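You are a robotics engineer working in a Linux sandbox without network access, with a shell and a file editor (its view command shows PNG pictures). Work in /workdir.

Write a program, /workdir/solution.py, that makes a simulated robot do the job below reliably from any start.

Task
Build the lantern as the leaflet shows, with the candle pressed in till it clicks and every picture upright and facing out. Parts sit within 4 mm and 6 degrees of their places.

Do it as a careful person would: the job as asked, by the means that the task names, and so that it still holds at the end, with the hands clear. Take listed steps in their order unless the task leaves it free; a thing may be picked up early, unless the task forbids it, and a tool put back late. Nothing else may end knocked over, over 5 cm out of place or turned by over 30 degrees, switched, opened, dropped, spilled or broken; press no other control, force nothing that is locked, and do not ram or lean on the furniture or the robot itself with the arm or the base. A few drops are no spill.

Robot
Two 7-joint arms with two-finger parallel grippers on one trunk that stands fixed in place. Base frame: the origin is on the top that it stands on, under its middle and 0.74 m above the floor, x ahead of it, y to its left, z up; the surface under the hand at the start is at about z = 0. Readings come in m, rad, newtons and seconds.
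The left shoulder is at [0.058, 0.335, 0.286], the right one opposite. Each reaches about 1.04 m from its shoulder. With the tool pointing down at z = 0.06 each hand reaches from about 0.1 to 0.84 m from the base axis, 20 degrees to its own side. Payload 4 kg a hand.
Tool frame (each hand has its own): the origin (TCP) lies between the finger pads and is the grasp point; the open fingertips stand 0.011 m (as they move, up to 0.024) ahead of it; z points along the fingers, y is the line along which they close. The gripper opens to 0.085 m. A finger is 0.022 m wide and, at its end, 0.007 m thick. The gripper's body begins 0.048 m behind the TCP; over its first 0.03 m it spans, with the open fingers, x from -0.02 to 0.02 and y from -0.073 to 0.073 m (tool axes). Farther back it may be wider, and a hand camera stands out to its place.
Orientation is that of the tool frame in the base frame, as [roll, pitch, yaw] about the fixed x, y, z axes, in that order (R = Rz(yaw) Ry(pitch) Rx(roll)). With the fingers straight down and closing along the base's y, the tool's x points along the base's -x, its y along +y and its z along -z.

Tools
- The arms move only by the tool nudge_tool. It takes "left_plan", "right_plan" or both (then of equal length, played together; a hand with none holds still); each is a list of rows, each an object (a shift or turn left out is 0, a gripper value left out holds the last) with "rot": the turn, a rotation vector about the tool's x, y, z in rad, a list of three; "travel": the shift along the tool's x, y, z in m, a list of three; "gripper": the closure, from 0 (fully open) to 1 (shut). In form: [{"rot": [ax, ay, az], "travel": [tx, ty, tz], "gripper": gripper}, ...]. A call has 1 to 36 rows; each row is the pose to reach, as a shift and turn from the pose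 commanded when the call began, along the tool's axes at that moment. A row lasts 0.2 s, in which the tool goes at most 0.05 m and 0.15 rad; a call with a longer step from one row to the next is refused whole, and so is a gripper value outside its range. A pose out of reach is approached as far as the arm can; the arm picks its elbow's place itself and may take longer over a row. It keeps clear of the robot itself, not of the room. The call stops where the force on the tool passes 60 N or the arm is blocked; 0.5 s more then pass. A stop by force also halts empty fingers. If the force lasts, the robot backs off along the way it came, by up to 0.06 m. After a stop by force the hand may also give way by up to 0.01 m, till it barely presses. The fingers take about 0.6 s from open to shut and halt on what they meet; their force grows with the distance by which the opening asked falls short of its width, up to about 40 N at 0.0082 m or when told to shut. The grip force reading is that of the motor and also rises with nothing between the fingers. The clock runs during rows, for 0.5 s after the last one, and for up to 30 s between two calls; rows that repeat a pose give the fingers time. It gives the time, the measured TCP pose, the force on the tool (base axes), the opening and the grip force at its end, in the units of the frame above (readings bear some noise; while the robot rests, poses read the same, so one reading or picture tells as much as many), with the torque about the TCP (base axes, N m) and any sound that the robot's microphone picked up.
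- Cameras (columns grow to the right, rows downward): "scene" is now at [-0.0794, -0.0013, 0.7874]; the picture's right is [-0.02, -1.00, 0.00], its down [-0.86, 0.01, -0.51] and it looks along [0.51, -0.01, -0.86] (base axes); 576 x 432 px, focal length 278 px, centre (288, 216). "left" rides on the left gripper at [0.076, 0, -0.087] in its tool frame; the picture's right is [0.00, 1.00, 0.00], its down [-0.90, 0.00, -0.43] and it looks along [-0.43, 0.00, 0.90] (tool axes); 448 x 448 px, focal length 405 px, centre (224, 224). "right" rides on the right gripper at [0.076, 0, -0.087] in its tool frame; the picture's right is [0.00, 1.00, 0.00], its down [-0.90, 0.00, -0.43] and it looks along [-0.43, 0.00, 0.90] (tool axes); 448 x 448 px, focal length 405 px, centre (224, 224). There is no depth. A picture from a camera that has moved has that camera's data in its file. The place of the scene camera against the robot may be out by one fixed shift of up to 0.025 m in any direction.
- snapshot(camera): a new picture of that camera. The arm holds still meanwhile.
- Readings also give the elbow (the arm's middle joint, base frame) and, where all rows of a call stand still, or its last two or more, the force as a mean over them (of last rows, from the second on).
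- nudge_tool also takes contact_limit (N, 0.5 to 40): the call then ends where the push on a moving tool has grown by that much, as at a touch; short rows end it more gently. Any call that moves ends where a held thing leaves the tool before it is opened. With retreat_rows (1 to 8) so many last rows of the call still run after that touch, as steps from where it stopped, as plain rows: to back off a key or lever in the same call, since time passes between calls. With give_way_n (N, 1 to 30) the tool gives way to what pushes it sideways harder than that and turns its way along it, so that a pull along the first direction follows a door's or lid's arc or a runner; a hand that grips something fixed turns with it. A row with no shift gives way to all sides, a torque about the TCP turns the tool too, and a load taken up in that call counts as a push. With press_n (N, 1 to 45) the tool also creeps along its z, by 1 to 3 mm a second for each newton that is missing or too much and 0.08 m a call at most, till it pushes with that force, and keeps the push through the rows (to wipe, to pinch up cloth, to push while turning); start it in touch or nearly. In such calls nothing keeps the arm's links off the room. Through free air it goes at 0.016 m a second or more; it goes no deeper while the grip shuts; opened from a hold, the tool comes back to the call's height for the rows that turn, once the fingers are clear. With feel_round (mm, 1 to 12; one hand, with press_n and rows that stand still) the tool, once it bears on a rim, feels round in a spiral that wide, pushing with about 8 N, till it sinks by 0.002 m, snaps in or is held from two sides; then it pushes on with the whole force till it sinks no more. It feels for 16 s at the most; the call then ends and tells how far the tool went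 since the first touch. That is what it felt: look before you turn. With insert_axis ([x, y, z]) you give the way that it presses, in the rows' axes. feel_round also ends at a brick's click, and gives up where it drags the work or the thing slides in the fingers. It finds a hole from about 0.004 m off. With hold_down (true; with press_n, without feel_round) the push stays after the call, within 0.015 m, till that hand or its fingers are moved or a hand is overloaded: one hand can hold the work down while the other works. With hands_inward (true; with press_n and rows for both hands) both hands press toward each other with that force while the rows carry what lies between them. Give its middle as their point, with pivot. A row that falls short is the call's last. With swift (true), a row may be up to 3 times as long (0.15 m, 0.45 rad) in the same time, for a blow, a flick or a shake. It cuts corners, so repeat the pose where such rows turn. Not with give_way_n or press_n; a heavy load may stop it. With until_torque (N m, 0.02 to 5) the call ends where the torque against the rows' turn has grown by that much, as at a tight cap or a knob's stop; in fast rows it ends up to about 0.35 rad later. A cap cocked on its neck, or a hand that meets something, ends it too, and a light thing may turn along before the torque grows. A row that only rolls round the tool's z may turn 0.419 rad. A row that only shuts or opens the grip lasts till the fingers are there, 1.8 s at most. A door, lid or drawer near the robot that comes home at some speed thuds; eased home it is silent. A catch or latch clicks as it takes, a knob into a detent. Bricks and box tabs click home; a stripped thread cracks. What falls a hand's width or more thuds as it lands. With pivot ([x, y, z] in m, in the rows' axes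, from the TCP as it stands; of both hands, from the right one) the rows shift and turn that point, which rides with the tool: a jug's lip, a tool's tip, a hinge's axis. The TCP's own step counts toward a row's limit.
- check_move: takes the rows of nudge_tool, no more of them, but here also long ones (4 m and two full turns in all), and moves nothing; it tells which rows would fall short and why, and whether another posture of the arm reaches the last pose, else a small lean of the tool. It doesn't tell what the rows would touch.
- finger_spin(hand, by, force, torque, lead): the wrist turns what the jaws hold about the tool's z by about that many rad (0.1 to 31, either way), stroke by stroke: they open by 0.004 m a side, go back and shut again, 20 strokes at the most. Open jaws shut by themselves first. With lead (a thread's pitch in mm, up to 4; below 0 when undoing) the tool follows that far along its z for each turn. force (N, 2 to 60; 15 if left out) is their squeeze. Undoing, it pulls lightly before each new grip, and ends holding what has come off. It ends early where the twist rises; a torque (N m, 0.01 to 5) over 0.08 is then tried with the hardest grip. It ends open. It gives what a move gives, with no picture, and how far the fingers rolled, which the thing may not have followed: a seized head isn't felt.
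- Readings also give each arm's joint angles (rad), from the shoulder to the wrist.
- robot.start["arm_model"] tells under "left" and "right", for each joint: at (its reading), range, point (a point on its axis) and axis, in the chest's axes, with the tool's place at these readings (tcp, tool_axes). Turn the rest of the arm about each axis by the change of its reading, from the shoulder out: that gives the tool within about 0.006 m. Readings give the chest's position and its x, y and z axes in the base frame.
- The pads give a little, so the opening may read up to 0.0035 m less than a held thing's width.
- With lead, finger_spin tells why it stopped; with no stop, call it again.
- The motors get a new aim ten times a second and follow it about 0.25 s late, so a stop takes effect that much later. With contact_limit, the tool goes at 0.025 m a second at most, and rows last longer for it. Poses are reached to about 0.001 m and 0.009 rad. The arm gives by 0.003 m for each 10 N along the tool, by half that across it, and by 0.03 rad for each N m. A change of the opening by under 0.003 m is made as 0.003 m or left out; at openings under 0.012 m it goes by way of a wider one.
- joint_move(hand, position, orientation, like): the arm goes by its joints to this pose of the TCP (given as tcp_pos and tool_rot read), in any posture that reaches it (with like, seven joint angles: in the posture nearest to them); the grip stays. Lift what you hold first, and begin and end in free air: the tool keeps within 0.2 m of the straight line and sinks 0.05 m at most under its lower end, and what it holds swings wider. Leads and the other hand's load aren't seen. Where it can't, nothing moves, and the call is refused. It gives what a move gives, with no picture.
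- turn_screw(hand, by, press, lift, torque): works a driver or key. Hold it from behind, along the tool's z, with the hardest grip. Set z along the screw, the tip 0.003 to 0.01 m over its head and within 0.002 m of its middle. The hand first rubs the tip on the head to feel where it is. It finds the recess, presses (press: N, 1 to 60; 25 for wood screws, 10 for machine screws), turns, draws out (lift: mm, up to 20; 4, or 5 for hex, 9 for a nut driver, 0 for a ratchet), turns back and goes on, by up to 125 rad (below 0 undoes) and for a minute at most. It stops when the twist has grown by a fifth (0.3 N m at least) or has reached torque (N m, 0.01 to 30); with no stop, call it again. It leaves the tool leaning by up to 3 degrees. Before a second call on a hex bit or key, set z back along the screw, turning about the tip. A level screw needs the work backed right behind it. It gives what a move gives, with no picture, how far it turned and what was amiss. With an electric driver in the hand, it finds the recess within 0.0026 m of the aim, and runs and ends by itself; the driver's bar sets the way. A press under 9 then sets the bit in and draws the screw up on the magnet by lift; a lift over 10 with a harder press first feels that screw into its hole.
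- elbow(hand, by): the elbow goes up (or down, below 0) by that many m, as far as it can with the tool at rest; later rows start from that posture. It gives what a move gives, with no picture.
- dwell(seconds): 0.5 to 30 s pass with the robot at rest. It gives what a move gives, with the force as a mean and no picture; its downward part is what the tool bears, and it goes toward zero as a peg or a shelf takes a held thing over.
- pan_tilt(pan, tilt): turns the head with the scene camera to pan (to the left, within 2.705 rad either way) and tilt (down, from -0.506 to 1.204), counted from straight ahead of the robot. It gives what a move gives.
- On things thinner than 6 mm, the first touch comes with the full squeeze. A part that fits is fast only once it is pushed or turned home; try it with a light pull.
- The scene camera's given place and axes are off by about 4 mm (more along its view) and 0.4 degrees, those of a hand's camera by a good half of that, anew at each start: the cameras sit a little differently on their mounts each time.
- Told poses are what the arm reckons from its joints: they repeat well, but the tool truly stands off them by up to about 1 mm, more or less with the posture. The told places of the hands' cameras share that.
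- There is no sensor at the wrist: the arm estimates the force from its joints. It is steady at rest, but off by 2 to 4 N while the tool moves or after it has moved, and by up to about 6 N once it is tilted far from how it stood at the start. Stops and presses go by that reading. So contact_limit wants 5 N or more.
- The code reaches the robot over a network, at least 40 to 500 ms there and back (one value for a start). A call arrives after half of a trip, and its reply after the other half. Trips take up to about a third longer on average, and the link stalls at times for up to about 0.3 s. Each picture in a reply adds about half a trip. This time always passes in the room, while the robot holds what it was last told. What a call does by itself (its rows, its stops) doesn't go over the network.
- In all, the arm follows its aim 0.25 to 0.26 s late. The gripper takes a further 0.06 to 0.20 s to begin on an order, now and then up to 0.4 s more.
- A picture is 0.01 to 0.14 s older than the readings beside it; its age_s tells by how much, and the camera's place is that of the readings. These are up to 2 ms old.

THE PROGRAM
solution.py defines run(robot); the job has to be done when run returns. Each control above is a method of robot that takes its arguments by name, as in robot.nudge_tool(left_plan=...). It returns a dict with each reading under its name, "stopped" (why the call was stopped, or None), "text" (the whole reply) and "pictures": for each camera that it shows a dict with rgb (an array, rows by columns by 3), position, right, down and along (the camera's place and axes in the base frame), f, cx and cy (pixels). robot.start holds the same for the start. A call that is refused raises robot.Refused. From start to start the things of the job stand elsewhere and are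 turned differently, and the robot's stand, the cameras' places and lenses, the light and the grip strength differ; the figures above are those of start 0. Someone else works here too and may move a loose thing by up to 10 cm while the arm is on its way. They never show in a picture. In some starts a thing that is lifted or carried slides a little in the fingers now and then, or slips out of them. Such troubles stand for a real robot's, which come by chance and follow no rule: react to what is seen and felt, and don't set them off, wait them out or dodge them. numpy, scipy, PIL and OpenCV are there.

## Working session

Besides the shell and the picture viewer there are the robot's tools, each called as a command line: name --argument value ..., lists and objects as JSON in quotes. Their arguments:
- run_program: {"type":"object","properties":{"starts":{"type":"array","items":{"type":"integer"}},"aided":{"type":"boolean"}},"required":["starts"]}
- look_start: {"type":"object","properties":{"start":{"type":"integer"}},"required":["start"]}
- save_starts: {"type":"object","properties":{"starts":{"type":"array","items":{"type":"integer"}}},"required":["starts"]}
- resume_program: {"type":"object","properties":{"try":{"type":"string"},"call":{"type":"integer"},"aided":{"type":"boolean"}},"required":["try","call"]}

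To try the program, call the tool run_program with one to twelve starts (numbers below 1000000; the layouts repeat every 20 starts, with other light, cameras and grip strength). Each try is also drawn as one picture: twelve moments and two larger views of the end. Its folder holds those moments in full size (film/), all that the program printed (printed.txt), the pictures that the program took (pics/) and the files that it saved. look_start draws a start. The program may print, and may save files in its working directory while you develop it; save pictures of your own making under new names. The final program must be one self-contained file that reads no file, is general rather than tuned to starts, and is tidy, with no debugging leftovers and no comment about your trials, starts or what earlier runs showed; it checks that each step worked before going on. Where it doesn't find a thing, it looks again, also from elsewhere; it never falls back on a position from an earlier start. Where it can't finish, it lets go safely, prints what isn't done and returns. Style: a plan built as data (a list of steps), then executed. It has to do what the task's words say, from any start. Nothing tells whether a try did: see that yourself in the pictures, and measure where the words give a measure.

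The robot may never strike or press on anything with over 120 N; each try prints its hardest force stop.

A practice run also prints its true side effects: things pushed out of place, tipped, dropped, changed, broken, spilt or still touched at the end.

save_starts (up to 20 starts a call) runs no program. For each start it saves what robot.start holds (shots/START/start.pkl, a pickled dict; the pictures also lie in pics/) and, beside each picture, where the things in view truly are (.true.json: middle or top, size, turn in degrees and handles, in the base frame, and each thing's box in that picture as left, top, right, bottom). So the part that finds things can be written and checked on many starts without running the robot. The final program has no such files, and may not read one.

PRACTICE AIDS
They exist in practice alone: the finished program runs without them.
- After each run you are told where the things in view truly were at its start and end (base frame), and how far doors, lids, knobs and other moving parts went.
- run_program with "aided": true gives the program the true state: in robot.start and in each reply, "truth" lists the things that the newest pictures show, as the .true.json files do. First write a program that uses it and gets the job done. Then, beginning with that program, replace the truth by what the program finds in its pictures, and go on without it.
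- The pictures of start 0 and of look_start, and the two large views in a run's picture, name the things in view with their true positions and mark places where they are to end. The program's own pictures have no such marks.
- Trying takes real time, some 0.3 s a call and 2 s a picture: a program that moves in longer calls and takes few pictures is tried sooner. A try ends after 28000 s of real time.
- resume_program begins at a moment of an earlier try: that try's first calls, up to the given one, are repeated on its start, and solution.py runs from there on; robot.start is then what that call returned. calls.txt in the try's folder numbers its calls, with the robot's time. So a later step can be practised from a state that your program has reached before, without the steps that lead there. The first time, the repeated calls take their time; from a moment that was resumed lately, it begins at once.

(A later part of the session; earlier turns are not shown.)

View /workdir/tmp/z.png

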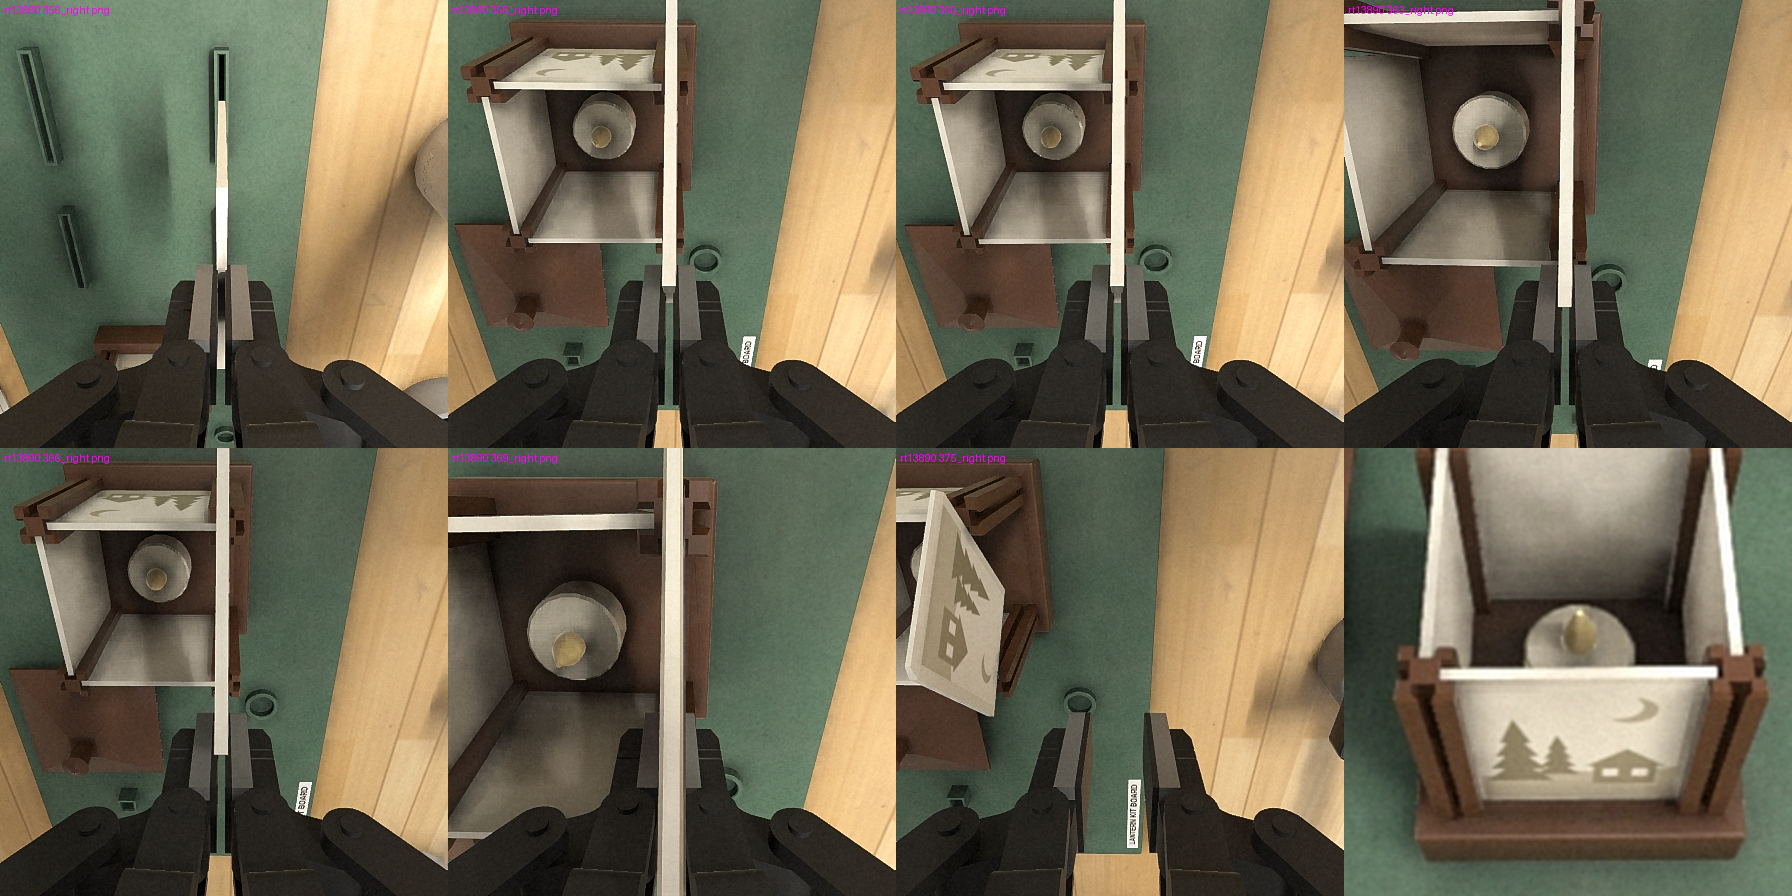

